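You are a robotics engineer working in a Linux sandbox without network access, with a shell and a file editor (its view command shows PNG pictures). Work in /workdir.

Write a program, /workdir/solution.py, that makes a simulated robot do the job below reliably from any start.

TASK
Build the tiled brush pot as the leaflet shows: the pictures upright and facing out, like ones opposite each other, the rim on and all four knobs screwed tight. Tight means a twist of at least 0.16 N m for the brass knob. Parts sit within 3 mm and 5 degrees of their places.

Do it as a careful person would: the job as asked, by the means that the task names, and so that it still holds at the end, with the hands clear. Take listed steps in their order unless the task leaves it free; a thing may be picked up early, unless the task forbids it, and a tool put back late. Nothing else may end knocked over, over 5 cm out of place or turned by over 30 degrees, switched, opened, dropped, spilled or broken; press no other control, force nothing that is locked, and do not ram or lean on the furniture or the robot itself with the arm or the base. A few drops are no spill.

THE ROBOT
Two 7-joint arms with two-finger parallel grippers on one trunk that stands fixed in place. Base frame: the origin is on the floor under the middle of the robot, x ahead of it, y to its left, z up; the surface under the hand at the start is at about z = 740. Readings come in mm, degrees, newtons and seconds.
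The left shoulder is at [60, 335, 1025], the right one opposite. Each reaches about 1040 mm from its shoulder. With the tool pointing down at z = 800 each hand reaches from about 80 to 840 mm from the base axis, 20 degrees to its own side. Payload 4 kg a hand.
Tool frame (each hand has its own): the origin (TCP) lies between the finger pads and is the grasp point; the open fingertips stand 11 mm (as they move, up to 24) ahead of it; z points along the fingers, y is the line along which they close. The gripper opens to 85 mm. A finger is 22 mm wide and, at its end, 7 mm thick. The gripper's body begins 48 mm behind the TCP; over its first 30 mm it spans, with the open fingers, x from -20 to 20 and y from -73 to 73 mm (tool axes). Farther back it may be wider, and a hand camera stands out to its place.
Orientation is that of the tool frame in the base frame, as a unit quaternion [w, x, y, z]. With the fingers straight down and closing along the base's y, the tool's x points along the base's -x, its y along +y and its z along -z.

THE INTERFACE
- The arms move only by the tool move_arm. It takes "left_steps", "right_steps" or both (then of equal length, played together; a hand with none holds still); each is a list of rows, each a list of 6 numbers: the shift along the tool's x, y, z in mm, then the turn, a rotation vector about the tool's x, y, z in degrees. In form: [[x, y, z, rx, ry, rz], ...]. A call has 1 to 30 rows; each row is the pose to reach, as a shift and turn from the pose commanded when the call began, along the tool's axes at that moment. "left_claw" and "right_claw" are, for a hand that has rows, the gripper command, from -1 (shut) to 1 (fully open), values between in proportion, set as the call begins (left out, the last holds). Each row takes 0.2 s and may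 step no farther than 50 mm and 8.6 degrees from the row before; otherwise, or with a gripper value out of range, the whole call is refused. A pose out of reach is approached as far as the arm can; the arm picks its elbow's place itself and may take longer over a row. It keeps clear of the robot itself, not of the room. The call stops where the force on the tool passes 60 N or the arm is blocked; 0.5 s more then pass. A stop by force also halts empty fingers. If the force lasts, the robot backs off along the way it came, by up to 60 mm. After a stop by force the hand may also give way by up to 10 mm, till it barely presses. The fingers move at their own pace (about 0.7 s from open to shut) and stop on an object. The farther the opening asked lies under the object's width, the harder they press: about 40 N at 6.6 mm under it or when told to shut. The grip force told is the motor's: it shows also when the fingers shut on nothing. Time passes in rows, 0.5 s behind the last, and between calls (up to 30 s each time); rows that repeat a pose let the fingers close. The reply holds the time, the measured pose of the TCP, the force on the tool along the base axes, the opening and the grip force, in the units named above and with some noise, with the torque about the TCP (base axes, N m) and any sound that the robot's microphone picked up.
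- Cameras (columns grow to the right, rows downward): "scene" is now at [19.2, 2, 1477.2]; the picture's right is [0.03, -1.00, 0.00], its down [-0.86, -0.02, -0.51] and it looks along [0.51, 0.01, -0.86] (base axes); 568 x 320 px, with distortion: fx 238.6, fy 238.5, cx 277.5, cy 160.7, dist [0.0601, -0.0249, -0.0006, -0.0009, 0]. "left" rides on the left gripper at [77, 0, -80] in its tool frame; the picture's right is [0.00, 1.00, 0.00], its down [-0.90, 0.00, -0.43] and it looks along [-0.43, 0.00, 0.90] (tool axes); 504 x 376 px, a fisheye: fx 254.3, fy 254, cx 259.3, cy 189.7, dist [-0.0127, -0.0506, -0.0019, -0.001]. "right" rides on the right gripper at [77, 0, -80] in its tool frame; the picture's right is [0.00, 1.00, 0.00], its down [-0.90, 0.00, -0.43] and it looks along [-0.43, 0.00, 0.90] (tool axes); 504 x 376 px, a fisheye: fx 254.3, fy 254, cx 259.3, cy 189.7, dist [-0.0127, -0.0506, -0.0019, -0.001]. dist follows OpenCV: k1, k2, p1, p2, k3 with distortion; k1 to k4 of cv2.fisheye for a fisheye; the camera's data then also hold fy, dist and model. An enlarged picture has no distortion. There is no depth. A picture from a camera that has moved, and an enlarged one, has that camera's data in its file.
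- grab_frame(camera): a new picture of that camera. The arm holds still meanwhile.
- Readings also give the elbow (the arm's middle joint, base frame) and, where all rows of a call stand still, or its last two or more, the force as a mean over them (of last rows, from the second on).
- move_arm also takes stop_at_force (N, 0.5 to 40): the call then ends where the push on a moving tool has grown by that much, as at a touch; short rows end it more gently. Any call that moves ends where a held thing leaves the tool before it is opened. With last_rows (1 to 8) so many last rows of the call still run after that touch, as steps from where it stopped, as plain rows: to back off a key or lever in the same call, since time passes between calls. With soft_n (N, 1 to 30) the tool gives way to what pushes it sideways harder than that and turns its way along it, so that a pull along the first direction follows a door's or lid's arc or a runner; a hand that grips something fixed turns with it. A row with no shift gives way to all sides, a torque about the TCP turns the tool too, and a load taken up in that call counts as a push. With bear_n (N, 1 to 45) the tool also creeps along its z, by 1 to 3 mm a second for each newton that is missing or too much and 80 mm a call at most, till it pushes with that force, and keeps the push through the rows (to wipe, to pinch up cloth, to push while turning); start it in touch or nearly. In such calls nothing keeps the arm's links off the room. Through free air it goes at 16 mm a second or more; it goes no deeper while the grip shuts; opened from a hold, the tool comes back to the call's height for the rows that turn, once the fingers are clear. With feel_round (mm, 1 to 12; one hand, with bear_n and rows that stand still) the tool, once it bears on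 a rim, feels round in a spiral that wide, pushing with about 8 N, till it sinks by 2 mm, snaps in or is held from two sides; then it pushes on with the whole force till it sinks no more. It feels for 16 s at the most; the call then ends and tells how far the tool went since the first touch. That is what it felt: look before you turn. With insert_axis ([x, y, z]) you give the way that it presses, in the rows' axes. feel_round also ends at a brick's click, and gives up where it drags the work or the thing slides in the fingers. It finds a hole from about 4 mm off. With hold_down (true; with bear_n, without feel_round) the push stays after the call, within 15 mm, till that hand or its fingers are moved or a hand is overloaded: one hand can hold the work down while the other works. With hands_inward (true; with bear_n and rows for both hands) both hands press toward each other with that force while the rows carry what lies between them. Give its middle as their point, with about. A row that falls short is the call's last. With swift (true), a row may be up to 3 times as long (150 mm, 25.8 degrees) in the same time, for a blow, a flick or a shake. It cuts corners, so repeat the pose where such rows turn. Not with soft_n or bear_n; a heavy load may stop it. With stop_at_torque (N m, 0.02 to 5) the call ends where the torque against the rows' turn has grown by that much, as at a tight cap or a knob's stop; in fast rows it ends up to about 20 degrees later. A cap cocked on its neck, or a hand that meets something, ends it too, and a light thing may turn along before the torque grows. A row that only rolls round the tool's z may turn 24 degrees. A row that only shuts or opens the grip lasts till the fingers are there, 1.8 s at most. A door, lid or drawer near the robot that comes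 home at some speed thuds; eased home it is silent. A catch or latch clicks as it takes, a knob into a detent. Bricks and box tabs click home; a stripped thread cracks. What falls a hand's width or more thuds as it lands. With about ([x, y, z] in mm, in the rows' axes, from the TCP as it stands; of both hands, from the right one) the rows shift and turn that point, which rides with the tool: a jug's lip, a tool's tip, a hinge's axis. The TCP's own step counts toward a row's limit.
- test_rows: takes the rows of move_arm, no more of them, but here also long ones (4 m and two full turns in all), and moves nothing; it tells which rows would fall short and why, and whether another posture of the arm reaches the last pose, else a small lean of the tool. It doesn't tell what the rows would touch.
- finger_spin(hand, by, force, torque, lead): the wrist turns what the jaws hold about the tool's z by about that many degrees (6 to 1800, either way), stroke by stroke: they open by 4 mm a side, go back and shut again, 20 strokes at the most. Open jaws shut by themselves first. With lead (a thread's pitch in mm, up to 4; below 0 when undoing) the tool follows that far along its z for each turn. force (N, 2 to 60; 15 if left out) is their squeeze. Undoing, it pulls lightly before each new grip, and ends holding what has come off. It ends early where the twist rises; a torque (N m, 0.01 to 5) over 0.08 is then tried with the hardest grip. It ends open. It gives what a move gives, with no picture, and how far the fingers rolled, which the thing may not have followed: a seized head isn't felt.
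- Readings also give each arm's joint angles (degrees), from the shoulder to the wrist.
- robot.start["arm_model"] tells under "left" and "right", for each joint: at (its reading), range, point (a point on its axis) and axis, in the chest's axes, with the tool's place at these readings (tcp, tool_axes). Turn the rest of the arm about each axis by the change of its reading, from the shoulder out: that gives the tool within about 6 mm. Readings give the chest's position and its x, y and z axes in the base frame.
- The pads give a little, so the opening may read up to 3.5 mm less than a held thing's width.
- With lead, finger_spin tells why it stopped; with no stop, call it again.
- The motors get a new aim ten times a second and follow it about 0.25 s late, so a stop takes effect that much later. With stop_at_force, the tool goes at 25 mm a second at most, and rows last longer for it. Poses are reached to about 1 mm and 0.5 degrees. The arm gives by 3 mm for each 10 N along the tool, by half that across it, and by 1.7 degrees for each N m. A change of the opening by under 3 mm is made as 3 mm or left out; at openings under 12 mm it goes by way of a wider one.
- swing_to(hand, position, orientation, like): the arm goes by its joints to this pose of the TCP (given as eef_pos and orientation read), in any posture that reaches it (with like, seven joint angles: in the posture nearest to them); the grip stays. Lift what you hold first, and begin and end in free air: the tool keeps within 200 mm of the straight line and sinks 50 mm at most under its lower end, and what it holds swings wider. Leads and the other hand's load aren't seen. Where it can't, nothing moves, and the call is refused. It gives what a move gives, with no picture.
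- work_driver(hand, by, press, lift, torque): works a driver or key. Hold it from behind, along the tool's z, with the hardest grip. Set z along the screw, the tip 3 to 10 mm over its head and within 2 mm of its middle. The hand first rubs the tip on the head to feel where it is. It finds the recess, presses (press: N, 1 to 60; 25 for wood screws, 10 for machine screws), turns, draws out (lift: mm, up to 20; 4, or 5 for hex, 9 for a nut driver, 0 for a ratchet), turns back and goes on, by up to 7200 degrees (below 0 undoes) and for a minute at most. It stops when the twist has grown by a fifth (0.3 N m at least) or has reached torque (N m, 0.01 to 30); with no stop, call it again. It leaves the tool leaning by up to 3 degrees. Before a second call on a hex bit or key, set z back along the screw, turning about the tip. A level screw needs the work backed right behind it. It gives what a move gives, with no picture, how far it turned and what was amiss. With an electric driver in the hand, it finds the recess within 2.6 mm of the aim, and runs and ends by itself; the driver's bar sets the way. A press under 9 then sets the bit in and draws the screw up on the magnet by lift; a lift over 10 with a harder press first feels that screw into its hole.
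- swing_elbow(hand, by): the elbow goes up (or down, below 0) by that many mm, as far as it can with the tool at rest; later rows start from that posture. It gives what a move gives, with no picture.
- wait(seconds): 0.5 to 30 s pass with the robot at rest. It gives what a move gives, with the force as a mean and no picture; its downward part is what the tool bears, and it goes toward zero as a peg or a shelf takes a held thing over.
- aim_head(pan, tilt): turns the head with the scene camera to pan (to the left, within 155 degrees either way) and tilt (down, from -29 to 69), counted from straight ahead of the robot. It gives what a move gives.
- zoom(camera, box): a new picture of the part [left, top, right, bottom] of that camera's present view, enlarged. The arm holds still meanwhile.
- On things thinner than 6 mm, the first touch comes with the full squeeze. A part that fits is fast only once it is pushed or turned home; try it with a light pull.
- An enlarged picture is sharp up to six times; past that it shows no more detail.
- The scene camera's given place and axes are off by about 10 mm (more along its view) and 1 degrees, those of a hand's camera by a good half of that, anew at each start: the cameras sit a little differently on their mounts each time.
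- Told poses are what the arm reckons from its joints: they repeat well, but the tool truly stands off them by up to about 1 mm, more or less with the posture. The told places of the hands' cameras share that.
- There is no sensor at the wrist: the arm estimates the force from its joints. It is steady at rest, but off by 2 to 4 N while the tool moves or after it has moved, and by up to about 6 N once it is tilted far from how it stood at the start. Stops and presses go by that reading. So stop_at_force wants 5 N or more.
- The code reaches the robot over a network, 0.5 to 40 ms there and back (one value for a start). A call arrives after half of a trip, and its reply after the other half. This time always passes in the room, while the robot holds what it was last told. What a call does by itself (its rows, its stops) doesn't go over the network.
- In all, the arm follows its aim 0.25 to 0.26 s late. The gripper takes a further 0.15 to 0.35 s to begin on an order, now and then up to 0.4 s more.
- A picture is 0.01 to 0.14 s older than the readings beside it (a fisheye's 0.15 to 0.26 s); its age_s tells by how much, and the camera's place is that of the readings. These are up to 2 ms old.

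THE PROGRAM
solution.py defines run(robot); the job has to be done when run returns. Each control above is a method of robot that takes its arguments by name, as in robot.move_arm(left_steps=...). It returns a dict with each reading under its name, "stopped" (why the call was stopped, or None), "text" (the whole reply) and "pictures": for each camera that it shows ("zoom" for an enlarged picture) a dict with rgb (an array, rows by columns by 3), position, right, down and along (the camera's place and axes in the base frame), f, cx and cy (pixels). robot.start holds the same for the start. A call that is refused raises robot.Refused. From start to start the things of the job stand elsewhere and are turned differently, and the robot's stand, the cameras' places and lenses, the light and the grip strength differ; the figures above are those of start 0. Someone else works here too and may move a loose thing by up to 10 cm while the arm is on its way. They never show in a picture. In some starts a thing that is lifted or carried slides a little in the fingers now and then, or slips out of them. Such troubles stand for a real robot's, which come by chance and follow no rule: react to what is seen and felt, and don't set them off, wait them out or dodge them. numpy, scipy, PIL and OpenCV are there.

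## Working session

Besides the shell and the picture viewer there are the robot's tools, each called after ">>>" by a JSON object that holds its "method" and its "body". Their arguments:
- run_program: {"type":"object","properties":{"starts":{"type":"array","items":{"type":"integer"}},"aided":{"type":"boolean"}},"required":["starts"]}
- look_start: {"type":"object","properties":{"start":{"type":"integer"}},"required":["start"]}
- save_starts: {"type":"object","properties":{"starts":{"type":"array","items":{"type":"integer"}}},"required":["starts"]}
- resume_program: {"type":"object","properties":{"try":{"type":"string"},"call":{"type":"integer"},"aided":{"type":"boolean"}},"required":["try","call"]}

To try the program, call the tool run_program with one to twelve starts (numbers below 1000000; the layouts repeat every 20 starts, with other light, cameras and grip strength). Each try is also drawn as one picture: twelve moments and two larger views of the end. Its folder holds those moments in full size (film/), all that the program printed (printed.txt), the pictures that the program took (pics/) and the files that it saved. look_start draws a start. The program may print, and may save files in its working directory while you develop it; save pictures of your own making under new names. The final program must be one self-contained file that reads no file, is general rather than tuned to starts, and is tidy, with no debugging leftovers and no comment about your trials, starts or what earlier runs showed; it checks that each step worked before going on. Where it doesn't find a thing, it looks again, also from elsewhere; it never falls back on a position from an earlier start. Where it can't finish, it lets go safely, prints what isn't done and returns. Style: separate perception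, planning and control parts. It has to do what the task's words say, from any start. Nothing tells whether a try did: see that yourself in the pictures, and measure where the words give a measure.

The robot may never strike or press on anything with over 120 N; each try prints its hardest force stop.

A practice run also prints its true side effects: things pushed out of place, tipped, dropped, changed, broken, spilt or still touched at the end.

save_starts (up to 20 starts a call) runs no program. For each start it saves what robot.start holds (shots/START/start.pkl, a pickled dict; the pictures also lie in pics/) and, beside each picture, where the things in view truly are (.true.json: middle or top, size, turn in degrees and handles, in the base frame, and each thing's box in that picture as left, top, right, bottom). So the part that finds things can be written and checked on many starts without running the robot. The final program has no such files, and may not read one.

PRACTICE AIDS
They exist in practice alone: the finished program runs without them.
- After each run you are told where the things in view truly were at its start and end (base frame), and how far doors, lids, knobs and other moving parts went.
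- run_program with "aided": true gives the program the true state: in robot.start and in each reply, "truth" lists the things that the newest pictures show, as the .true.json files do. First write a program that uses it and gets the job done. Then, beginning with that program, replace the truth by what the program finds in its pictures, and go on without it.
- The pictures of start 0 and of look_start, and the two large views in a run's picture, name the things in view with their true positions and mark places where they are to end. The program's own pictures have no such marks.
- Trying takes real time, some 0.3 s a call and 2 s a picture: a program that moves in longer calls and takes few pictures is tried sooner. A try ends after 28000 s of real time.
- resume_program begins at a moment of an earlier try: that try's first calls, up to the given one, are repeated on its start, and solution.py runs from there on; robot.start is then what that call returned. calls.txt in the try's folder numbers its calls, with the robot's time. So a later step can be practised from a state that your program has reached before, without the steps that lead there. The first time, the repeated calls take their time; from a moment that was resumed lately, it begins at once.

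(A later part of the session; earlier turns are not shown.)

```bash
cd /workdir && cat src/job.py
```

```text
# ======================================================================================
# The job, 1: keeping track of the table
# ======================================================================================

KIT = {'post': 4, 'tile': 4, 'rim': 1, 'knob': 4}
HOLDERS = {'stand': 'post', 'rack': 'tile'}
SURVEY_BOX = [110, 0, 410, 270]


class Bench:
    """The two arms and what they have seen of the table."""

    def __init__(self, robot):
        link = Link(robot)
        self.arms = {hand: Arm(link, hand) for hand in SIDES}
        self.calibrated = set()
        self.active = None
        self.surveys = 0
        self.base = None
        self.mounted = {}  # by kind and place; posed in the frame of the pot's base
        self.fixtures, self.loose = [], []
        self.leads = []  # parts as they were last seen, before they went missing

    @property
    def pot(self):
        if self.base is None:
            return []
        return [self.base, *(part.at(self.base.pose @ part.pose) for part in self.mounted.values())]

    def surroundings(self, without=None):
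        return [part for part in self.fixtures + self.loose if part is not without]

    def things(self, without=None):
        return self.surroundings(without) + self.pot

    def missing(self, kind):
        """How many parts of a kind are neither in the pot, nor in a hand, nor seen on the table."""
        known = [*self.mounted.values(), *self.loose, *(arm.load for arm in self.arms.values() if arm.load)]
        return KIT[kind] - sum(part.kind == kind for part in known)

    def free_places(self, kind):
        return [place for place in range(KIT[kind]) if (kind, place) not in self.mounted]

    def go(self, arm, goal, still=2):
        """Move one arm through free air, with the other one out of the way."""
        for other in self.arms.values():
            if not other.load and (other is not arm or other.is_contorted or other.is_stuck):
                self.park(other)
        self.active = arm.hand
        arm.travel(goal, Solids(self.things()), still)

    def park(self, arm):
        goal = rest_pose(arm.hand)
        if arm.is_contorted or arm.is_stuck:
            arm.glide(within_reach(arm.hand, at_height(arm.pose, CRUISE_Z)))
            arm.is_stuck = False
            if arm.pose[2, 3] > CRUISE_Z - 80:
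                arm.swing(goal)
        if arm.miss(goal)[0] > 10:
            arm.travel(goal, Solids(self.things()), still=0)
            if arm.is_askew:
                arm.swing(goal)

    def survey(self, arm, tools):
        views = []
        for tool in tools:
            self.go(arm, tool)
            views.append(arm.snap(SURVEY_BOX, arm.occluders()))
        return views

    def take_stock(self):
        """Look over the whole table, see what is still where it was, and search for the rest."""
        attempt, self.surveys = self.surveys, self.surveys + 1
        views = {hand: self.survey(self.arms[hand], survey_poses(hand, attempt))
                 for hand in sorted(SIDES, key=lambda hand: hand != self.active)}
        every_view = sum(views.values(), [])
        self.find_pot(every_view)
        self.find_fixtures(every_view)
        for hand in reversed(views):
            if hand not in self.calibrated:
                self.calibrate(self.arms[hand], views[hand])
        for holder in self.fixtures:
            if holder.kind in HOLDERS:
                holder.pose = fitted(holder, every_view, ON_TABLE, self.things(without=holder))[1].pose
        for part in list(self.loose):
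            if fitted(part, every_view, NEARLY, self.things(without=part))[0] < 0.2:
                self.lose_track_of(part)
        if attempt == 0:
            for kind in ('rim', 'knob'):
                self.loose += self.lying_flat(kind, every_view)
        for holder in self.fixtures:
            if holder.kind in HOLDERS:
                self.inspect(holder, HOLDERS[holder.kind])
        for kind in KIT:
            self.search(kind, every_view)

    def find_pot(self, views):
        if self.mounted and self.follow_pot(views):
            return
        base = TableMap(views).take('base')
        if base is None:
            raise Mishap('the base of the pot is not to be seen')
        quarters = round((yaw_of(self.base.pose) - yaw_of(base.pose)) / 90) if self.base else 0
        self.base = base.at(base.pose @ upright(0, 0, 0, 90 * quarters))
        if len(self.calibrated) == len(self.arms):
            self.follow_pot(views)

    def follow_pot(self, views):
        """Bring the pot's place up to date; tells whether the views show it near where it was."""
        whole = match_near_first(self.pot, views, (UNMOVED, ON_TABLE), self.surroundings())
        base, *mounted = (part.at(whole.motion @ part.pose) for part in self.pot)
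        alone = match([base], views, UNMOVED, self.surroundings() + mounted)
        if not whole.found and (whole.support < 0.12 or alone.support < 0.28):
            return False
        self.base.pose = alone.motion @ base.pose if alone.found else base.pose
        return True

    def find_fixtures(self, views):
        """The holders and the leaflet; one that the table's map does not show is taken to be where it was."""
        table = TableMap(views).without([self.base])
        found = {part.kind: part for part in self.fixtures}
        for kind in HOLDERS:
            known = found.get(kind)
            if known and match([known], views, UNMOVED, self.things(without=known)).found:
                table.without([known])
            else:
                found[kind] = table.take(kind) or known
        table.take('rim')
        found['leaflet'] = table.take_leaflet() or found.get('leaflet')
        self.fixtures = list(filter(None, found.values()))

    def calibrate(self, arm, earlier_views):
        """Learn how the hand's camera sits on its mount, by viewing the base from all round."""
        views = []
        for tool in circling_poses(arm.hand, self.base):
            self.go(arm, tool)
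            views.append(arm.look_at([self.base], 18))
        result = calibration(views, self.base, self.surroundings())
        if result is None:
            raise Mishap('the views of the base do not agree')
        arm.lens.error, self.base.pose = result
        self.calibrated.add(arm.hand)
        for view in earlier_views:
            view.camera = view.camera @ arm.lens.error

    def lying_flat(self, kind, views):
        """The rim or the knobs that the table's map shows besides the known things, as if they were upright."""
        table = TableMap(views, self.things()).without(self.things())
        rims = [table.take('rim')] if self.missing('rim') else []
        parts = {'rim': rims, 'knob': table.take_knobs(self.missing('knob'))}.get(kind, [])
        return [fitted(part, views, ON_TABLE, self.things())[1] for part in parts if part]

    def inspect(self, holder, kind):
        """Find out what stands in a holder, looking from its near end and, if need be, from its far end."""
        row = [Part(kind, holder.pose @ upright(0, y, HOLDER_TOP)) for y in HOLDER_PLACES]
        for eye in sorted(transform(holder.pose, [(0, -150, 330), (0, 150, 330)]), key=lambda eye: eye[0]):
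            unknown = [place for place in row if all(flat_distance(place.pose, part.pose) > 15 for part in self.loose)]
            if not unknown or not self.missing(kind):
                return
            arm, tool = viewpoint(self.arms.values(), eye, np.concatenate([place.corners for place in unknown]), self.active)[1]
            self.go(arm, tool)
            for place in unknown:
                if self.missing(kind):
                    others = [holder, *(other for other in row if other is not place)]
                    self.loose += filter(None, [identify(place, arm.look_at([place], 8), others)])

    def lose_track_of(self, part):
        self.loose = [other for other in self.loose if other is not part]
        self.leads = [part, *self.leads[:3]]

    def search(self, kind, views):
        """Find the missing parts of a kind: where they were last seen, in the pot, or wherever they have fallen."""
        leads = [part for part in self.leads if part.kind == kind]

        def round_last_place():
            arm = min(self.arms.values(), key=lambda arm: np.linalg.norm(leads[0].middle - shoulder(arm.hand)))
            closer = self.survey(arm, glancing_poses(arm.hand, leads[0].middle))
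            return guess_strays(kind, closer + views[::2], self.things()) + leads

        sources = [lambda: still_there(leads, views, self.things()),
                   lambda: guess_seated(kind, self.free_places(kind), self.base, views, self.things()),
                   lambda: guess_strays(kind, views, self.things())[:4] + self.lying_flat(kind, views),
                   lambda: round_last_place()[:5] if leads else []]
        for source in sources:
            for guess in source() if self.missing(kind) else ():
                if self.missing(kind) and not self.is_known(guess):
                    self.examine(guess)

    def is_known(self, part):
        known = self.loose + self.pot[1:]
        alike = [other.middle for other in known if other.kind == part.kind]
        return Solids(known).clearance(part.middle[None]) < 0 or any(np.linalg.norm(part.middle - one) < 14 for one in alike)

    def examine(self, guess):
        """Look closely from several sides and take note of the part that is there; tells whether there is one."""
        views = []
        for arm, tool in close_viewpoints(self.arms.values(), guess, self.active, self.things()):
            self.go(arm, tool)
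            views.append(arm.look_at([guess], 15))
        part = recognise(guess, views, self.things())
        if part is None or self.is_known(part):
            return False
        place, seat = seat_of(part, self.base) or (None, None)
        if place in self.free_places(part.kind) and (part.picture or part.kind != 'tile'):
            self.mounted[part.kind, place] = part.at(seat)
        else:
            self.loose.append(part)
        return True


# ======================================================================================
# The job, 2: building the pot
# ======================================================================================

TOUCH = 6.0
SEATED = {'post': 2.2, 'tile': 9.0, 'rim': 6.0, 'knob': 2.2}  # how near its seat a part has to come to rest
SUNK = {'post': 7.0, 'tile': 7.0, 'rim': 7.0, 'knob': 3.0}
NUDGES = [(0, 0, 0), (1.2, 0, 0), (-1.2, 0, 0), (0, 1.2, 1), (0, -1.2, -1)]  # along the tool's x and y, and in yaw
THREAD = 360 * (ROD_TIP - KNOB_SINK - RIM_SEAT - RIM_HEIGHT)  # degrees that take a knob down to the rim, at 1 mm pitch
FREE_TURNING = 6 * STROKE  # a knob surely runs freely this far
TIGHT = 0.16  # N m, as the task asks
SNUG = 0.2  # N m
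KNOB_FLATS = 8  # as the fingers feel them
LAST_TWISTS = (0.21, 0.26, 0.3)  # N m
LIGHT_GRIP, HARDEST_GRIP = 15.0, 60.0  # N
MOST_STEPS = 90
MOST_SETBACKS = 6
SETBACKS = (Mishap, ValueError, cv2.error)  # the last two come of pictures that show too little to reckon with


@dataclass
class Screwing:
    """How far a knob has come on its rod."""
    turned: float = 0.0
    run_down: bool = False
    snug: bool = False
    twist: float = 0.0  # N m, the most that it has borne


class Builder:
    def __init__(self, robot):
        self.bench = Bench(robot)
        self.knobs = [Screwing() for _ in range(4)]
        self.setbacks = 0  # since the pot last grew
        self.pulls = 0
        self.random = np.random.default_rng(0)

    def whim(self):
        """A little chance in the costs of plans, so that one that has failed is not tried over and over."""
        return self.random.uniform(0, 2.0 * max(self.setbacks - 1, 0))

    def steps_left(self):
        """What the leaflet still asks for, in its order: each entry is a kind, a picture and the places open to it."""
        mounted, free = self.bench.mounted, self.bench.free_places
        pictures = {place: part.picture for (kind, place), part in mounted.items() if kind == 'tile'}
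        fish_sides = {(place + (picture == 'flower')) % 2 for place, picture in pictures.items()} or {0, 1}
        steps = [('post', None, free('post')),
                 ('tile', 'fish', [place for place in free('tile') if place % 2 in fish_sides]),
                 ('tile', 'flower', [place for place in free('tile') if place % 2 not in fish_sides or len(fish_sides) == 2]),
                 ('rim', None, free('rim')),
                 ('twist', None, [place for kind, place in mounted if kind == 'knob' and self.knobs[place].twist < TIGHT]),
                 ('knob', None, free('knob'))]
        return [step for step in steps if step[2]]

    def build(self):
        """Work through the steps, looking anew after each mishap, till they are done or nothing helps."""
        in_doubt = True
        for _ in range(MOST_STEPS):
            if not self.steps_left() or self.setbacks > MOST_SETBACKS:
                return
            try:
                if in_doubt:
                    self.free_hands()
                    self.bench.take_stock()
                    in_doubt = self.draw_base_nearer()
                else:
                    self.do_step(*self.steps_left()[0])
            except SETBACKS as mishap:
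                print(f'Looking again: {mishap}.')
                self.setbacks += 1
                in_doubt = True

    def free_hands(self):
        """Put down what is held, and take the fingers off whatever else they are on."""
        for arm in self.bench.arms.values():
            if arm.load:
                self.put_down(arm)
            elif arm.lost:
                self.bench.lose_track_of(arm.lost)
            if arm.reading('grip_force') > 5:
                arm.set_opening(arm.opening + FINGER_ROOM)
            arm.lost = None

    def draw_base_nearer(self):
        """Draw the bare base by one of its rods if another is barely in reach; tells whether that was done."""
        bench = self.bench
        is_far = not bench.mounted and screwing_stretch(bench.base) > EASY_STRETCH
        plan = plan_pull(bench.base, Solids(bench.surroundings())) if is_far and self.pulls < 2 else None
        if plan is None:
            return False
        hand, grip, shift = plan
        arm, self.pulls = bench.arms[hand], self.pulls + 1
        arm.set_opening(24)
        bench.go(arm, raised(grip, 40))
        if not arm.feel_to(grip, 8.0, 5.0):
            arm.set_opening(0)
            arm.glide(shifted(grip, shift), step=3.0, stop_at_force=20.0)
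            arm.set_opening(24)
        arm.glide(raised(arm.pose, 40), step=10.0)
        return True

    def do_step(self, kind, picture, places):
        bench = self.bench
        if kind == 'twist':
            self.screw(places[0])
            return
        parts = [part for part in bench.loose if part.kind == kind and part.picture in (picture, None)]
        if not parts:
            raise Mishap(f'no {picture or kind} part is to be seen')
        ready = [part for part in parts if tilt_of(part.pose) < 5 and part.picture == picture]
        if any(self.set_right(part) for part in parts if part not in ready):
            return
        in_the_way = [part for part in ready if flat_distance(part.pose, bench.base.pose) < 85]
        if not any(self.bring(some, places) for some in (in_the_way, ready) if some):
            raise Mishap(f'no {kind} can be brought to the pot')

    def bring(self, parts, places):
        """Mount one of the upright parts, or else move one to a better spot; tells whether there is a way to."""
        bench = self.bench
        plans = [plan_transfer(parts, place, bench.base, bench.things(), bench.active, self.whim) for place in places]
        plans = [plan for plan in plans if plan[1]]
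        if not plans:
            return any(self.set_right(part) for part in parts)
        transfer = max(plans, key=lambda plan: plan[0])[1]
        if self.pick(transfer):
            self.mount(bench.arms[transfer.hand], transfer.place, transfer.seat)
        return True

    def pick(self, transfer):
        """Take a part; tells False if a close look shows it so different that the plan must be made anew."""
        bench, arm, part = self.bench, self.bench.arms[transfer.hand], transfer.part
        handling = HANDLING[part.kind]
        arm.set_opening(handling.opening)
        bench.go(arm, raised(part.pose @ transfer.grasp, handling.look_from))
        seen = locate(part, arm.look_at([part], 12), bench.things(without=part))
        if seen is None:
            bench.lose_track_of(part)
            raise Mishap(f'the {part.kind} is not where it was')
        turned, part.pose = abs(yaw_of(inverse(part.pose) @ seen)) > 20, seen
        goal = part.pose @ transfer.grasp
        if turned or np.isinf(strain(arm.hand, goal)):
            return False
        arm.glide(raised(goal, handling.look_from - 15))
        bench.lose_track_of(part)
        arm.take(part, transfer.grasp, handling.width)
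        arm.glide(raised(arm.pose, handling.lift), step=12.0, still=2)
        arm.check_load()
        return True

    def hover(self, arm, seat):
        """The tool's pose that holds its load well above a seat."""
        return raised(self.bench.base.pose @ seat @ inverse(arm.load.pose), HANDLING[arm.load.kind].hover)

    def carry_low(self, arm, seat):
        """Bring the held part near the pot at a height from which a fall does no harm."""
        beside = pose_beside_pot(arm, self.hover(arm, seat), self.bench.base, Solids(self.bench.things()))
        if beside is not None:
            self.bench.go(arm, beside, still=0)

    def sight(self, arm, seat):
        """Go near the seat and look at the pot and at the held part."""
        bench = self.bench
        for _ in range(3):
            bench.go(arm, sighting_pose(arm, self.hover(arm, seat), bench.base))
            if bench.follow_pot([arm.look_at(bench.pot, 10)]):
                arm.check_load()
                return
            bench.find_pot(bench.survey(arm, glancing_poses(arm.hand, arm.pose[:3, 3])))
        raise Mishap('the pot is not to be made out')

    def mount(self, arm, place, seat):
        """Put the held part in its seat, let go and see that it is there."""
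        bench, part = self.bench, arm.load
        handling = HANDLING[part.kind]
        self.carry_low(arm, seat)
        series = [[nudge] for nudge in NUDGES] if part.kind == 'tile' else [NUDGES]
        for attempt, nudges in enumerate([NUDGES[:1], *series]):
            self.sight(arm, seat)
            if attempt and part.kind == 'tile' and arm.load_has_turned():
                raise Mishap('the tile has turned in the fingers')
            hover = self.hover(arm, seat)
            arm.glide(hover)
            if self.lower(arm, bench.base.pose @ seat, nudges):
                break
            arm.glide(hover, step=12.0)
        else:
            raise Mishap(f'the {part.kind} does not go into its seat')
        arm.release(handling.opening)
        placed = part.at(bench.base.pose @ seat)
        if part.kind == 'knob':
            self.knobs[place] = Screwing()
        else:
            arm.glide(raised(arm.pose, handling.look_from), still=2)
            clearness, seen = fitted(placed, [arm.look_at([placed], 10)], IN_HOLDER, bench.things())
            if clearness < 0.25 or seat_of(seen, bench.base) is None:
                self.find_again(placed)
                return
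        bench.mounted[part.kind, place] = part.at(seat)
        arm.lost, self.setbacks = None, 0

    def find_again(self, part):
        if not self.bench.examine(part):
            raise Mishap(f'the {part.kind} is not where it was put')

    @staticmethod
    def lower(arm, seat, nudges):
        """Lower the held part into a seat, trying a little aside where it catches; tells whether it got home."""
        kind = arm.load.kind
        handling = HANDLING[kind]
        height = handling.entry + 3
        for x, y, yaw in nudges:
            aside = turn([0, 0, tool_yaw(arm.pose)]) @ (-x, y, 0)
            aim = shifted(seat, aside) @ upright(0, 0, 0, yaw * (kind != 'knob'))
            if not Builder.descend(arm, aim, height):
                arm.glide(raised(aim, handling.hover) @ inverse(arm.load.pose), step=12.0)
                return False
            gap = arm.carried()[0].pose[2, 3] - seat[2, 3]
            if gap > SEATED[kind]:
                arm.check_load()
                gap = arm.carried()[0].pose[2, 3] - seat[2, 3]
            if gap < SEATED[kind]:
                return gap > -SUNK[kind]
            height = gap + 4
            arm.glide(raised(arm.pose, 5), step=10.0)
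        return False

    @staticmethod
    def descend(arm, seat, height):
        """Take the held part from a height over a seat down to its first touch; tells whether there was one."""
        goal, foot = seat @ inverse(arm.load.pose), arm.load.pose[:3, 3]
        if arm.load.kind == 'tile':
            over, dipped, pushed, level, entered = groove_entry(arm.hand, arm.load, seat)
            arm.home_in(over, foot)
            if arm.feel_to(dipped, TOUCH, 2.0):
                return True
            arm.glide(pushed, step=2.0)
            arm.glide(level, step=2.0)
            stages = [(entered, 2.0)]
        else:
            arm.home_in(raised(goal, height), foot)
            stages = [(raised(goal, height - 10), 2.0)] if height > 10 else []
        if height > 21:
            stages.append((raised(goal, 10), 5.0))
        return any(arm.feel_to(tool, TOUCH, step) for tool, step in [*stages, (raised(goal, -8), 2.0)])

    def set_right(self, part):
        """Take a part from where it is and put it down so that it is easier to use; tells whether there is a way to."""
        bench = self.bench
        for arm in bench.arms.values():
            bench.park(arm)
        for plan in itertools.islice(plan_regrips(part, bench.things(without=part), self.whim), 20):
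            arm, pick, put = bench.arms[plan.hand], part.pose @ plan.grasp, plan.rest @ plan.grasp
            ready = backed(pick, APPROACH)
            if arm.can_reach([at_height(ready, CRUISE_Z), ready, pick, raised(pick, 100), raised(put, 100), put]):
                break
        else:
            return False
        arm.set_opening(plan.width + FINGER_ROOM)
        bench.go(arm, ready)
        bench.lose_track_of(part)
        clearness, part = fitted(part, [arm.look_at([part], 12)], NEARLY, bench.things())
        if clearness < 0.2:
            raise Mishap(f'the {part.kind} is not where it was')
        arm.glide(backed(part.pose @ plan.grasp, APPROACH - 10))
        arm.take(part, plan.grasp, plan.width)
        arm.glide(raised(arm.pose, 20), step=8.0, still=2)
        self.put_down(arm)
        return True

    def put_down(self, arm):
        """Stand or lay the held part on a free spot, and look how it has come to rest."""
        bench, opening = self.bench, arm.opening + FINGER_ROOM
        arm.check_load()
        rests = plan_rests(arm.hand, arm.pose, arm.load, round(arm.opening), free_spots(bench.things()), Solids(bench.things()))
        for _, rest in itertools.islice(rests, 20):
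            put = rest @ inverse(arm.load.pose)
            if arm.can_reach([raised(arm.pose, 100), raised(put, 100), put]):
                break
        else:
            rest = rest_as_held(arm.hand, arm.carried()[0], free_spots(bench.things()))
        bench.go(arm, raised(rest @ inverse(arm.load.pose), 40))
        seen = arm.check_load()
        put = rest @ inverse(arm.load.pose)
        arm.glide(raised(put, 10 if seen else 40), step=10.0)
        arm.feel_to(raised(put, -10), TOUCH, 2.0)
        arm.glide(raised(arm.pose, 0.5))
        arm.release(opening)
        arm.glide(backed(arm.pose, APPROACH), step=10.0)
        bench.loose.append(arm.lost)
        bench.go(arm, within_reach(arm.hand, tool_pose(at_height(arm.pose, 980)[:3, 3], tool_yaw(arm.pose))))
        part, arm.lost = arm.lost, None
        bench.lose_track_of(part)
        self.find_again(part)

    def screw(self, place):
        """Take a knob one stage further: down its rod, on till it is snug, or through its last twists."""
        arm, start, end, pot_has_turned = self.reach_knob(place)
        knob = self.knobs[place]
        if not knob.run_down:
            self.run_down(arm, knob, start, end)
        elif not knob.snug and not (pot_has_turned and knob.turned > THREAD):
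            self.spin_down(arm, knob)
        else:
            knob.twist = self.tighten(arm)
            knob.snug = knob.twist >= TIGHT
            self.setbacks = 0 if knob.snug else self.setbacks + 1
        arm.set_opening(HANDLING['knob'].opening)
        arm.glide(within_reach(arm.hand, raised(arm.pose, HANDLING['knob'].look_from), EASY_STRETCH))

    def reach_knob(self, place):
        """Look at a knob on its rod and set the open fingers beside it.

        Gives the arm, the ends of its stroke, and whether the pot has turned since it was last seen.
        """
        bench, handling = self.bench, HANDLING['knob']
        held = bench.mounted['knob', place]
        held.pose = at_height(held.pose, ROD_TIP - KNOB_SINK - min(self.knobs[place].turned, THREAD) / 360)
        knob = held.at(bench.base.pose @ held.pose)
        arm = plan_screwing(bench.arms.values(), knob, bench.active)
        if arm is None:
            raise Mishap('neither arm reaches the knob')
        arm.set_opening(handling.opening)
        bench.go(arm, within_reach(arm.hand, raised(screwing_poses(arm.hand, knob)[0], handling.look_from), EASY_STRETCH))
        before = bench.base.pose
        if not bench.follow_pot([arm.look_at(bench.pot, 10)]):
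            raise Mishap('the pot is not where it was')
        knob = held.at(bench.base.pose @ held.pose)
        if locate(knob, arm.look_at([knob], 10), (), (ON_ROD,)) is None:
            del bench.mounted['knob', place]
            bench.lose_track_of(knob)
            raise Mishap('the knob is not on its rod')
        start, end = screwing_poses(arm.hand, knob)
        arm.glide(raised(start, 15))
        arm.home_in(start, np.zeros(3))
        if arm.miss(start)[0] > 4:
            raise Mishap('the fingers do not get beside the knob')
        return arm, start, end, difference(before, bench.base.pose)[1] > 4

    @staticmethod
    def run_down(arm, knob, start, end):
        """Long strokes of the wrist, for as long as the knob is sure to turn freely."""
        before = knob.turned
        while not knob.run_down:
            arm.set_opening(0)
            goal, left, stalls = raised(end, (before - knob.turned - STROKE) / 360), STROKE, 0
            while left > 20 and stalls < 2:
                yaw = arm.yaw
                arm.roll(goal, -left, stop_at_torque=0.3)
                left -= yaw - arm.yaw
                knob.turned += yaw - arm.yaw
                stalls = stalls + 1 if yaw - arm.yaw < 15 else 0
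            knob.run_down = stalls == 2 or knob.turned > FREE_TURNING - 60
            arm.set_opening(HANDLING['knob'].opening)
            if not knob.run_down:
                arm.roll(raised(start, (before - knob.turned) / 360), STROKE - left)
                arm.home_in(raised(start, (before - knob.turned) / 360), np.zeros(3))

    @staticmethod
    def spin_down(arm, knob):
        """Short strokes, shorter still towards the rim, till the twist has risen in several of them running."""
        if knob.turned > THREAD + 4 * 360:
            raise Mishap('the knob does not come tight')
        risen, far_enough = 0, max(THREAD + 30, knob.turned + 30)
        while risen or knob.turned < far_enough:
            rolled, reached = arm.spin(120 if knob.turned < THREAD - 270 and not risen else 15, SNUG, LIGHT_GRIP)
            knob.turned += rolled if reached else max(rolled, 5)
            risen = risen + 1 if reached else 0
            if risen == (2 if knob.turned > THREAD - 100 else 4):
                knob.snug = True
                return

    @staticmethod
    def tighten(arm):
        """Turn a snug knob by its flats, ever harder, till the grip or the pot gives; tells what twist it bore."""
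        if abs(arm.find_flats(KNOB_FLATS) - HANDLING['knob'].width) > 2:
            raise Mishap('the fingers did not shut on the knob')
        return max(itertools.takewhile(lambda torque: arm.spin(12, torque, HARDEST_GRIP)[1], LAST_TWISTS), default=0.0)


def run(robot):
    builder = Builder(robot)
    builder.build()
    for finish in (builder.free_hands, *(functools.partial(builder.bench.park, arm) for arm in builder.bench.arms.values())):
        with contextlib.suppress(*SETBACKS):
            finish()
    if not builder.steps_left():
        print(f'The pot is built; its knobs bore twists of {[knob.twist for knob in builder.knobs]} N m.')
    for kind, picture, places in builder.steps_left():
        count = min(len(places), 2) if picture else len(places)
        name = f'{picture} tile' if picture else kind
        print(f'Not done: {count} knob(s) not tight.' if kind == 'twist' else f'Not done: {count} {name}(s) not in place.')
```

```bash
cd /workdir && cat src/strays.py src/control.py
```

```text
# ======================================================================================
# Perception, 3: finding parts that have fallen, however they lie
# ======================================================================================

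ANY_POSE = (3.0, 3.0, 3.0, 3.0, 3.0, 3.0)
NEARLY = (1.0, 1.0, 1.0, 1.0, 1.0, 1.0)
SIZES = {'post': (24.0, 24.0, POST_HEIGHT), 'tile': (74.5, 7.0, TILE_HEIGHT - 0.5), 'rim': (120.0, 120.0, RIM_HEIGHT)}
DIRECTIONS = 12


class Sketch:
    """The straight lines in a view, and how near each pixel is to one of each direction."""

    def __init__(self, view):
        self.view = view
        tones = np.log(cv2.GaussianBlur(view.image, (0, 0), 0.8) + 15)
        layers = (100 * tones.mean(2) - 280, 120 * (tones[..., 0] - tones[..., 2]) + 100)
        found = [cv2.createLineSegmentDetector().detect(np.clip(layer, 0, 255).astype(np.uint8))[0] for layer in layers]
        lines = np.concatenate([np.zeros((0, 2, 2))] + [np.reshape(some, (-1, 2, 2)) for some in found if some is not None])
        spans = lines[:, 1] - lines[:, 0]
        self.nearness = np.zeros((DIRECTIONS, *view.image.shape[:2]), np.float32)
        for direction in range(DIRECTIONS):
            canvas = np.ones(view.image.shape[:2], np.uint8)
            alike = np.abs(wrap(self.direction(spans) - direction, DIRECTIONS)) < 1
            cv2.polylines(canvas, list(np.rint(lines[alike]).astype(np.int32)), False, 0)
            self.nearness[direction] = np.exp(-0.5 * (cv2.distanceTransform(canvas, cv2.DIST_L2, 3) / 2.5) ** 2)
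        long = lines[np.linalg.norm(spans, axis=1) > 25]
        self.rays = np.dstack([(long - view.centre) / view.focal, np.ones((len(long), 2))]) @ view.camera[:3, :3].T

    @staticmethod
    def direction(spans):
        return np.arctan2(spans[..., 1], spans[..., 0]) * DIRECTIONS / np.pi

    def evidence(self, points, tangents):
        """For an edge through each point: above zero if a line is there, below if none is, zero outside the picture."""
        pixels, inside = self.view.project(points)
        directions = np.rint(self.direction(self.view.project(points + tangents)[0] - pixels)).astype(int) % DIRECTIONS
        columns, rows = np.moveaxis(np.rint(pixels * inside[..., None]).astype(int), -1, 0)
        return (self.nearness[directions, rows, columns] - 0.3) * inside

    def crossings(self, other):
        """Both ends of every line in space that a line here and a line in the other view could show."""
        planes = np.cross(other.rays[:, 0], other.rays[:, 1])
        depths = (planes @ (other.view.eye - self.view.eye))[:, None] / (np.einsum('aek,bk->abe', self.rays, planes) + 1e-9)
        ends = self.view.eye + depths[..., None] * self.rays[:, None]
        sights = unit(ends.mean(2) - other.view.eye)
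        spread = np.einsum('bk,bk->b', *unit(other.rays).swapaxes(0, 1))
        between = np.all(np.einsum('abk,bek->abe', sights, unit(other.rays)) > spread[:, None], axis=2)
        length = np.linalg.norm(ends[:, :, 1] - ends[:, :, 0], axis=2)
        heights = ends[..., 2] - TABLE_Z
        fits = between & (length > 30) & (length < 130) & np.all((heights > -4) & (heights < 230), axis=2)
        return np.nonzero(fits)[0], ends[fits]


def unexplained_edges(sketches, known):
    """Both ends of the straight edges in space that several views show and that belong to nothing known."""
    solids, edges = Solids(known), []
    for sketch in sketches:
        lines, ends = map(np.concatenate, zip(*(sketch.crossings(other) for other in sketches if other is not sketch)))
        spans = ends[:, 1:] - ends[:, :1]
        points = ends[:, :1] + np.linspace(0.1, 0.9, 6)[:, None] * spans
        scores = sum(other.evidence(points, unit(spans)).mean(1) for other in sketches)
        for line in np.unique(lines):
            best = np.argmax(np.where(lines == line, scores, -np.inf))
            is_plain = scores[best] > 1.2 and ends[best, :, 2].mean() > TABLE_Z + 1.5
            if is_plain and max(solids.clearance(point[None]) for point in points[best]) > 3:
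                edges.append((scores[best], ends[best]))
    distinct = []
    for _, ends in sorted(edges, key=lambda edge: -edge[0]):
        if all(min(np.abs(ends - other).max(), np.abs(ends[::-1] - other).max()) > 5 for other in distinct):
            distinct.append(ends)
    return distinct[:150]


def boxes_on(edge, size):
    """Poses of a box that has a corner at an end of the edge and one of its own long edges along it."""
    poses = []
    for (start, end), axis in itertools.product((edge, edge[::-1]), {size.index(length) for length in size if length > 70}):
        along = unit(end - start)
        across = unit(np.cross(along, (0.31, 0.52, 0.8)))
        frame = np.roll(np.column_stack([along, across, np.cross(along, across)]), axis, axis=1)
        poses += [pose(start, turn(along * roll) @ frame) @ pose((size[0] / 2, size[1] / 2, 0)) for roll in range(0, 360, 8)]
    return poses


def guess_boxes(kind, views, known):
    """Box-like parts that the views suggest, the likeliest first, each with a plain shape."""
    size = SIZES[kind]
    coarse, fine = (plain_shape(size[0] / 2, size[1] / 2, size[2], spacing) for spacing in (20.0, 4.0))
    sketches = [Sketch(view) for view in views]
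    poses = np.reshape([boxes_on(edge, size) for edge in unexplained_edges(sketches, known)], (-1, 4, 4))
    points = np.einsum('nij,pj->npi', poses[:, :3, :3], coarse.points) + poses[:, None, :3, 3]
    lowest = points[..., 2].min(1)
    possible = (lowest > TABLE_Z - 5) & (lowest < TABLE_Z + ROD_TIP)
    poses, points = poses[possible], points[possible]
    tangents = np.einsum('nij,pj->npi', poses[:, :3, :3], coarse.tangents)
    scores = np.zeros(len(poses))
    for sketch in sketches:
        sight = np.einsum('nji,nj->ni', poses[:, :3, :3], sketch.view.eye - poses[:, :3, 3])[:, None] - coarse.points
        facing = (np.einsum('pfk,npk->npf', coarse.faces, sight) > 0).any(2)
        scores += (sketch.evidence(points, tangents) * facing).mean(1)
    solids, guesses = Solids(known), []
    for i in np.argsort(-scores)[:3000]:
        part = Part(kind, poses[i], fine)
        distances = np.array([np.linalg.norm(part.middle - other.middle) for other in guesses])
        if np.all(distances > 8) and np.sum(distances < 60) < 3 and solids.clearance(points[i]) > -3.5:
            guesses.append(part)
        if len(guesses) == 14:
            break
    fits = sorted((fitted(part, views, ANY_POSE, known) for part in guesses), key=lambda fit: -fit[0])
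    return [part for clearness, part in fits if clearness > 0.25]


def brass_in(view):
    """Which pixels look like brass, a purer yellow than any wood."""
    tones = np.log(cv2.GaussianBlur(view.image, (0, 0), 1.0) + 6)
    red, green, blue = np.moveaxis(tones, 2, 0)
    return ((2 * green - red - blue > 0.55) & (red - green > -0.03)).astype(np.uint8)


def guess_knobs(views, known):
    """Knobs, taken to stand upright, where several views show a spot of brass; the likeliest first."""
    masks, rays = [brass_in(view) for view in views], []
    for view, mask in zip(views, masks):
        _, _, sizes, middles = cv2.connectedComponentsWithStats(cv2.morphologyEx(mask, cv2.MORPH_OPEN, np.ones((3, 3))))
        sights = np.c_[(middles - view.centre) / view.focal, np.ones(len(middles))] @ view.camera[:3, :3].T
        rays += [(view.eye, unit(sight)) for sight in sights[1:][sizes[1:, cv2.CC_STAT_AREA] > 20]]
    spots = []
    for (eye, sight), (other_eye, other_sight) in itertools.combinations(rays, 2):
        if sight @ other_sight < 0.985:
            (depth, _), (miss,), _, _ = np.linalg.lstsq(np.c_[sight, -other_sight], other_eye - eye, rcond=None)
            spot = eye + depth * sight
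            if miss < 5 ** 2 and TABLE_Z + 3 < spot[2] < TABLE_Z + ROD_TIP + 20:
                spots.append(spot)
    inner, outer = (np.c_[polygon(radius, 12), np.zeros(12)] for radius in (6, 18))
    solids, knobs = Solids(known), []

    def evidence(spot):
        shown = [(view.sample(spot + np.array([inner, outer]), mask).mean(1), view.shows(spot + inner, known).mean())
                 for view, mask in zip(views, masks)]
        return sum((inside - outside - 0.25) * share for (inside, outside), share in shown)

    scored = [(evidence(spot), spot) for spot in spots if solids.clearance(spot[None]) > 4]
    for score, spot in sorted(scored, key=lambda pair: -pair[0]):
        if score > 0.5 and all(np.linalg.norm(spot - knob.middle) > 16 for knob in knobs):
            knobs.append(Part('knob', pose(spot - UP * 9.5)))
    return knobs


def guess_strays(kind, views, known):
    guesses = guess_knobs(views, known) if kind == 'knob' else guess_boxes(kind, views, known)
    return [part for part in guesses if 230 < part.middle[0] < 920 and abs(part.middle[1]) < 760]


def still_there(parts, views, known):
    """Those of the parts that the views suggest to be about where they were."""
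    fits = [fitted(part, views, ANY_POSE, known) for part in parts]
    return [part for clearness, part in fits if clearness > 0.2]


def guess_seated(kind, places, base, views, known):
    """Parts that the views suggest in the pot's free places; a post may have come down on its rod turned any way."""
    yaws = (0, 30, 60) if kind == 'post' else (0,)
    fits = [best_fit([Part(kind, base.pose @ seats(kind, place)[0] @ upright(0, 0, 4 * bool(yaw), yaw)) for yaw in yaws],
                     views, ANY_POSE, known) for place in places]
    return [part for clearness, part in sorted(fits, key=lambda fit: -fit[0]) if clearness > 0.2]


def fitted(part, views, slack, others):
    """How clearly the views show the part near its pose, and the part as they show it."""
    seen = match([part], views, slack, others)
    return seen.support, part.at(seen.motion @ part.pose)


def best_fit(parts, views, slack, others):
    return max((fitted(part, views, slack, others) for part in parts), key=lambda fit: fit[0])


def turned_about_middle(part, vector):
    middle = pose((0, 0, part.shape.boxes[:, 1, 2].max() / 2))
    return part.at(part.pose @ middle @ pose(rotation=turn(vector)) @ inverse(middle))


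def recognise_post(guess, views, others):
    post = Part('post', guess.pose)
    post = best_fit([turned_about_middle(post, UP * yaw) for yaw in range(0, 360, 90)], views, NEARLY, others)[1]
    ways = [post, turned_about_middle(post, 180 * unit(np.array([1.0, 1.0, 0.0])))]
    return max(ways, key=lambda way: support([Part('post', way.pose, SHAPES['post ends'])], views, others))


def yellow_stripe(tile, views, others):
    """How much yellower than its middle the top of the tile's -y face looks."""
    x, z = np.meshgrid(np.linspace(-33, 33, 23), (95.5, 84, 70, 55))
    points = transform(tile.pose, np.dstack([x, np.full(x.shape, -3.6), z]))
    stripes = [0.0]
    for view in views:
        shown = view.shows(points.reshape(-1, 3), others).reshape(x.shape)
        if unit(view.eye - tile.middle) @ tile.pose[:3, 1] < -0.12 and shown.mean(1).min() > 0.2:
            tones = np.log(view.sample(points) + 4)
            yellow = tones[..., :2].min(2) - tones[..., 2]
            stripes.append(np.median(yellow[0][shown[0]]) - np.median(yellow[1:][shown[1:]]))
    return max(stripes)


def recognise_tile(guess, views, others):
    """A tile that hides its picture is taken to have it underneath, with its top towards the robot."""
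    tile = fitted(Part('tile', guess.pose), views, NEARLY, others)[1]
    ways = [turned_about_middle(tile, vector) for vector in np.r_[np.zeros((1, 3)), 180 * np.eye(3)]]
    tile = max(ways, key=lambda way: yellow_stripe(way, views, others))
    if yellow_stripe(tile, views, others) > 0.3:
        tile.picture = picture_on(tile, views, others)
        return tile
    return max(ways, key=lambda way: way.pose[2, 1] + way.pose[2, 2] - 0.2 * way.pose[0, 2])


def recognise_rim(guess, views, others):
    rim = Part('rim', guess.pose)
    return fitted(rim if rim.pose[2, 2] > 0 else turned_about_middle(rim, (180, 0, 0)), views, NEARLY, others)[1]


def bore_evidence(knob, views, others):
    """1 if the views that face the knob's foot show a dark hole in it, -1 if they show none, 0 if none faces it."""
    rings = transform(knob.pose, [np.c_[polygon(radius, 12), np.zeros(12)] for radius in (1.2, 5.2)])
    facing = [view for view in views if unit(view.eye - knob.middle) @ knob.pose[:3, 2] < -0.3
              and view.shows(rings[0], others).all()]
    tones = [np.median(np.log(view.sample(rings).mean(2) + 4), axis=1) for view in facing]
    return np.sign(np.median([outer - inner for inner, outer in tones]) - 0.5) if tones else 0


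def recognise_knob(guess, views, others):
    """Tries the knob's axis in every direction, then its flats; its bore tells its foot from its dome."""
    nearer = [knob for knob in guess_knobs(views, others) if np.linalg.norm(knob.middle - guess.middle) < 15]
    knob = Part('knob', pose(nearer[0].pose[:3, 3] if nearer else guess.middle - UP * 9.5))
    ways = [turned_about_middle(knob, turn(UP * heading) @ (tilt, 0, 0))
            for tilt, count in ((0, 1), (35, 6), (65, 9), (90, 12), (125, 9), (155, 6), (180, 1))
            for heading in np.arange(count) * 360 / count]
    knob = best_fit(ways, views, (1.5, 1.5, 1.5, 12, 12, 8), others)[1]
    fits = [best_fit([turned_about_middle(way, UP * yaw) for yaw in (0, -10, 10)], views, (1, 1, 1, 4, 4, 4), others)
            for way in (knob, turned_about_middle(knob, (180, 0, 0)))]
    return max(fits, key=lambda fit: fit[0] + 0.2 * bore_evidence(fit[1], views, others))[1]


def recognise(guess, views, others):
    """The part that close views show near a guess, with its pose and which way round it is; or None."""
    if guess.kind != 'knob':
        guess = fitted(guess, views, ANY_POSE, others)[1]
    recognisers = {'post': recognise_post, 'tile': recognise_tile, 'rim': recognise_rim, 'knob': recognise_knob}
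    part = recognisers[guess.kind](guess, views, others)
    clearness = np.median([fitted(part, [view], NEARLY, others)[0] for view in views])
    return part if clearness > 0.33 else None


# ======================================================================================
# Control: moving one arm, gripping and taking pictures
# ======================================================================================

ROWS_PER_CALL = 28
ROW_SWING = 7.4
ROW_ROLL = 12.0


class Mishap(Exception):
    """A step did not go as planned; the table has to be looked at anew."""


class Refusal(Mishap):
    """The robot would not take a call, and nothing has moved."""


class Link:
    """The robot and its newest readings."""

    def __init__(self, robot):
        self.robot = robot
        self.readings = robot.start

    def call(self, name, **arguments):
        try:
            reply = getattr(self.robot, name)(**arguments)
        except self.robot.Refused as refusal:
            raise Refusal(f'{name} was refused: {refusal}') from refusal
        if 'left_eef_pos' in reply:
            self.readings = reply
        return reply


class Arm:
    def __init__(self, link, hand):
        self.link, self.hand = link, hand
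        self.lens = Lens(link.readings['pictures'][hand], self.pose)
        self.load = None  # the held part, posed in the tool frame
        self.gripped = None  # the same, as it was before any sliding
        self.lost = None  # where the last part was let go of or lost
        self.is_stuck = False  # its last move through free air fell short

    def reading(self, name):
        return self.link.readings[f'{self.hand}_{name}']

    @property
    def pose(self):
        w, x, y, z = self.reading('orientation')
        return pose(self.reading('eef_pos'), Rotation.from_quat([x, y, z, w]).as_matrix())

    @property
    def yaw(self):
        return wound_yaw(self.hand, self.pose, 180 - self.reading('joint angles')[6])

    @property
    def opening(self):
        return self.reading('grip_width')

    def gripper(self, tool=None):
        return Part('gripper', self.pose if tool is None else tool, gripper_shape(round(self.opening)))

    def carried(self, tool=None):
        """The held part in the base frame, as a list of one or none."""
        return [self.load.at((self.pose if tool is None else tool) @ self.load.pose)] if self.load else []

    def occluders(self, tool=None):
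        return [self.gripper(tool), *self.carried(tool)]

    @property
    def body(self):
        """The gripper and its load, in the tool frame."""
        return Solids(self.occluders(np.eye(4)))

    def rows(self, poses):
        steps = [inverse(self.pose) @ tool for tool in poses]
        return {f'{self.hand}_steps': [[float(value) for value in np.r_[step[:3, 3], turn_vector(step)]] for step in steps]}

    def send(self, poses, **options):
        """One call through the poses; tells why it was stopped, if it was."""
        stopped = self.link.call('move_arm', **self.rows(poses), **options)['stopped']
        if self.load and (self.opening < 2.5 or 'left the tool' in (stopped or '')):
            kind = self.load.kind
            self.release(HANDLING[kind].opening)
            raise Mishap(f'the {kind} slipped out of the fingers')
        return stopped

    def can_reach(self, goals):
        """Whether the joints would let the arm go through the poses in turn."""
        poses, yaw = [self.pose], self.yaw
        for goal in goals:
            goal_yaw = wound_yaw(self.hand, goal, winding(self.hand, goal))
            poses += rows_along([poses[-1], *line(poses[-1], yaw, goal, goal_yaw)], 200.0, 60.0)
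            yaw = goal_yaw
        try:
            return 'every row is in reach' in self.link.call('test_rows', **self.rows(poses[1:]))['text']
        except Refusal:
            return False

    def follow(self, path, step, still=0, **options):
        """Go along closely spaced poses, in as many calls as that takes."""
        rows = rows_along([self.pose, *path], step, ROW_SWING)
        size = int(np.ceil(len(rows) / np.ceil(len(rows) / ROWS_PER_CALL)))
        for first in range(0, len(rows), size):
            pause = rows[-1:] * still if first + size >= len(rows) else []
            stopped = self.send(rows[first:first + size] + pause, **options)
            if stopped:
                return stopped
        return None

    def glide(self, goal, step=20.0, still=0, **options):
        """A straight move."""
        path = line(self.pose, self.yaw, goal, self.yaw + wrap(tool_yaw(goal) - self.yaw), step / 4)
        return self.follow(path, step, still, **options)

    def feel_to(self, goal, force, step):
        """A slow straight move that ends at a touch; tells whether there was one.

        The force reading drifts as the arm moves, so a touch counts only if the tool then gets no farther.
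        """
        for _ in range(6):
            before = self.pose
            if not self.glide(goal, step, stop_at_force=force):
                return False
            if self.miss(before)[0] < 1.5:
                break
            step = 2.0 if self.reading('force')[2] > force / 2 else step
            if self.reading('force')[2] > 2 * force:
                break
        return True

    def miss(self, goal):
        return difference(goal, self.pose)

    def travel(self, goal, solids, still=2):
        """A move through free air, over whatever is in the way."""
        stretches = route(self.hand, self.pose, self.yaw, goal, self.body, solids, 32 if self.load else 20)
        if stretches is None:
            raise Mishap(f'there is no clear way for the {self.hand} arm')
        for stretch in stretches:
            sinks = self.pose[2, 3] - stretch[-1][2, 3] > 2 * flat_distance(self.pose, stretch[-1])
            stopped = self.follow(stretch, 25.0 if sinks else 42.0, still if stretch is stretches[-1] else 0)
            distance, angle = self.miss(stretch[-1])
            self.is_stuck = bool(stopped) or distance > 8 or angle > 4
            if self.is_stuck:
                raise Mishap(f'the {self.hand} arm did not arrive: {stopped or "out of reach"}')

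    def home_in(self, goal, point):
        """Come down on a pose till a point that rides with the tool is right over its place."""
        for _ in range(4):
            self.glide(goal, step=10.0)
            if np.linalg.norm((transform(self.pose, point) - transform(goal, point))[:2]) < 0.5:
                return

    def set_opening(self, width):
        if abs(width - self.opening) > 3:
            self.send([self.pose], **{f'{self.hand}_claw': float(np.clip(width / 42.5 - 1, -1, 1))})

    def take(self, part, grasp, width):
        """Come in along the fingers from just short of a grasp and shut them on the part."""
        goal, opening = part.pose @ grasp, self.opening
        if self.feel_to(goal, 8.0, 5.0) and self.miss(goal)[0] > 3:
            self.glide(backed(goal, APPROACH))
            raise Mishap(f'the fingers met something on the way to the {part.kind}')
        self.set_opening(0)
        if abs(self.opening - width) > 2:
            self.set_opening(opening)
            self.glide(backed(goal, APPROACH))
            raise Mishap(f'the fingers did not shut on the {part.kind}')
        self.load = self.gripped = part.at(centred_in_fingers(inverse(self.pose) @ part.pose, grasp))

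    def release(self, width):
        self.lost, self.load = self.carried()[0], None
        self.set_opening(width)

    def roll(self, goal, degrees, **options):
        """Turn about the tool's own axis, by about that much, while drifting to the goal."""
        path = line(self.pose, self.yaw, goal, self.yaw + degrees + wrap(tool_yaw(goal) - self.yaw - degrees))
        return self.send(rows_along([self.pose, *path], 10.0, ROW_ROLL), **options)

    def spin(self, degrees, torque, squeeze):
        """Let the wrist turn what is between the fingers; tells how far it rolled and whether it reached the torque."""
        reply = self.link.call('finger_spin', hand=self.hand, by=degrees, torque=torque, force=squeeze, lead=1.0)
        return reply['fingers rolled'], 'torque' in (reply['stopped'] or '')

    def find_flats(self, sides):
        """Try the grip at several turns of the wrist and stop just short of where it is narrowest; tells its mean width."""
        start, opening = self.pose, self.opening
        angles, widths = np.linspace(0, 360 / sides, 6, endpoint=False), []
        for angle in angles:
            self.glide(start @ upright(0, 0, 0, angle))
            self.set_opening(0)
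            widths.append(self.opening)
            self.set_opening(opening)
        narrowest = np.angle(-np.exp(1j * sides * np.radians(angles)) @ widths, deg=True) % 360 / sides
        self.glide(start @ upright(0, 0, 0, narrowest - 2.5), still=1)
        return np.mean(widths)

    @property
    def is_contorted(self):
        joints = self.reading('joint angles')
        return abs(joints[0]) > 105 or joints[1] < -5 or abs(joints[2]) > 125 or abs(joints[4]) > 120 or joints[5] < 0

    @property
    def is_askew(self):
        """Whether the elbow has drifted from its place over the line from shoulder to wrist."""
        joints = self.reading('joint angles')
        return joints[1] < 0 or abs(joints[2]) > 45

    def swing(self, goal):
        """Go by the joints to a pose in free air, arriving with the elbow up; stay if that cannot be done."""
        x, y, z, w = Rotation.from_matrix(goal[:3, :3]).as_quat()
        heading = -SIDES[self.hand] * bearing(wrist_offset(self.hand, goal))
        like = [heading, 20, 0, 90, 0, 70, 180 - winding(self.hand, goal)]
        with contextlib.suppress(Refusal):
            self.link.call('swing_to', hand=self.hand, position=goal[:3, 3].tolist(),
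                           orientation=[float(value) for value in (w, x, y, z)], like=[float(value) for value in like])

    def snap(self, box, occluders):
        return self.lens.view(self.link.call('zoom', camera=self.hand, box=box)['pictures']['zoom'], occluders)

    def picture_of(self, parts, margin, occluders):
        points = np.concatenate([transform(part.pose, part.shape.points) for part in parts])
        seen = self.lens.sees(self.pose, points, occluders)
        return self.snap(self.lens.box_around(self.pose, points[seen] if seen.any() else points, margin), occluders)

    def look_at(self, parts, margin):
        """An enlarged picture of what the gripper and its load leave in sight of the parts."""
        return self.picture_of(parts, margin, self.occluders())

    def spot_load(self, pivots, slides, slack):
        """The held part as a picture shows it, or None; it may have turned between the pads and slid down."""
        turned = [self.pose @ pose(rotation=turn([0, pivot, 0])) @ self.gripped.pose for pivot in pivots]
        guesses = self.carried() + [self.load.at(raised(one, -slide)) for one in turned for slide in slides]
        fingers = Part('gripper', self.pose, fingers_shape(self.opening))
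        seen = match_held(guesses, slack, self.picture_of(guesses, 10, [fingers]), self.pose)
        return self.load.at(inverse(self.pose) @ seen.motion @ guesses[0].pose) if seen.found else None

    def check_load(self):
        """See how far the held part has slid; tells whether it was made out.

        A tile shows only its edge, which is easily taken for things behind it, so it is allowed little leeway.
        """
        kind = self.load.kind
        seen = self.spot_load([0], np.arange(0, HANDLING[kind].slide, 5), IN_FINGERS if kind == 'tile' else SLIPPED)
        self.load = seen or self.load
        return seen is not None

    def load_has_turned(self):
        """Whether a touch has turned the held part between the pads; if so, its pose is brought roughly up to date."""
        seen = self.spot_load(range(-24, 25, 8), (0, 11, 22), SLIPPED)
        if seen is None or difference(seen.pose, self.load.pose)[1] < 3:
            return False
        self.load = self.gripped = seen
        return True
```

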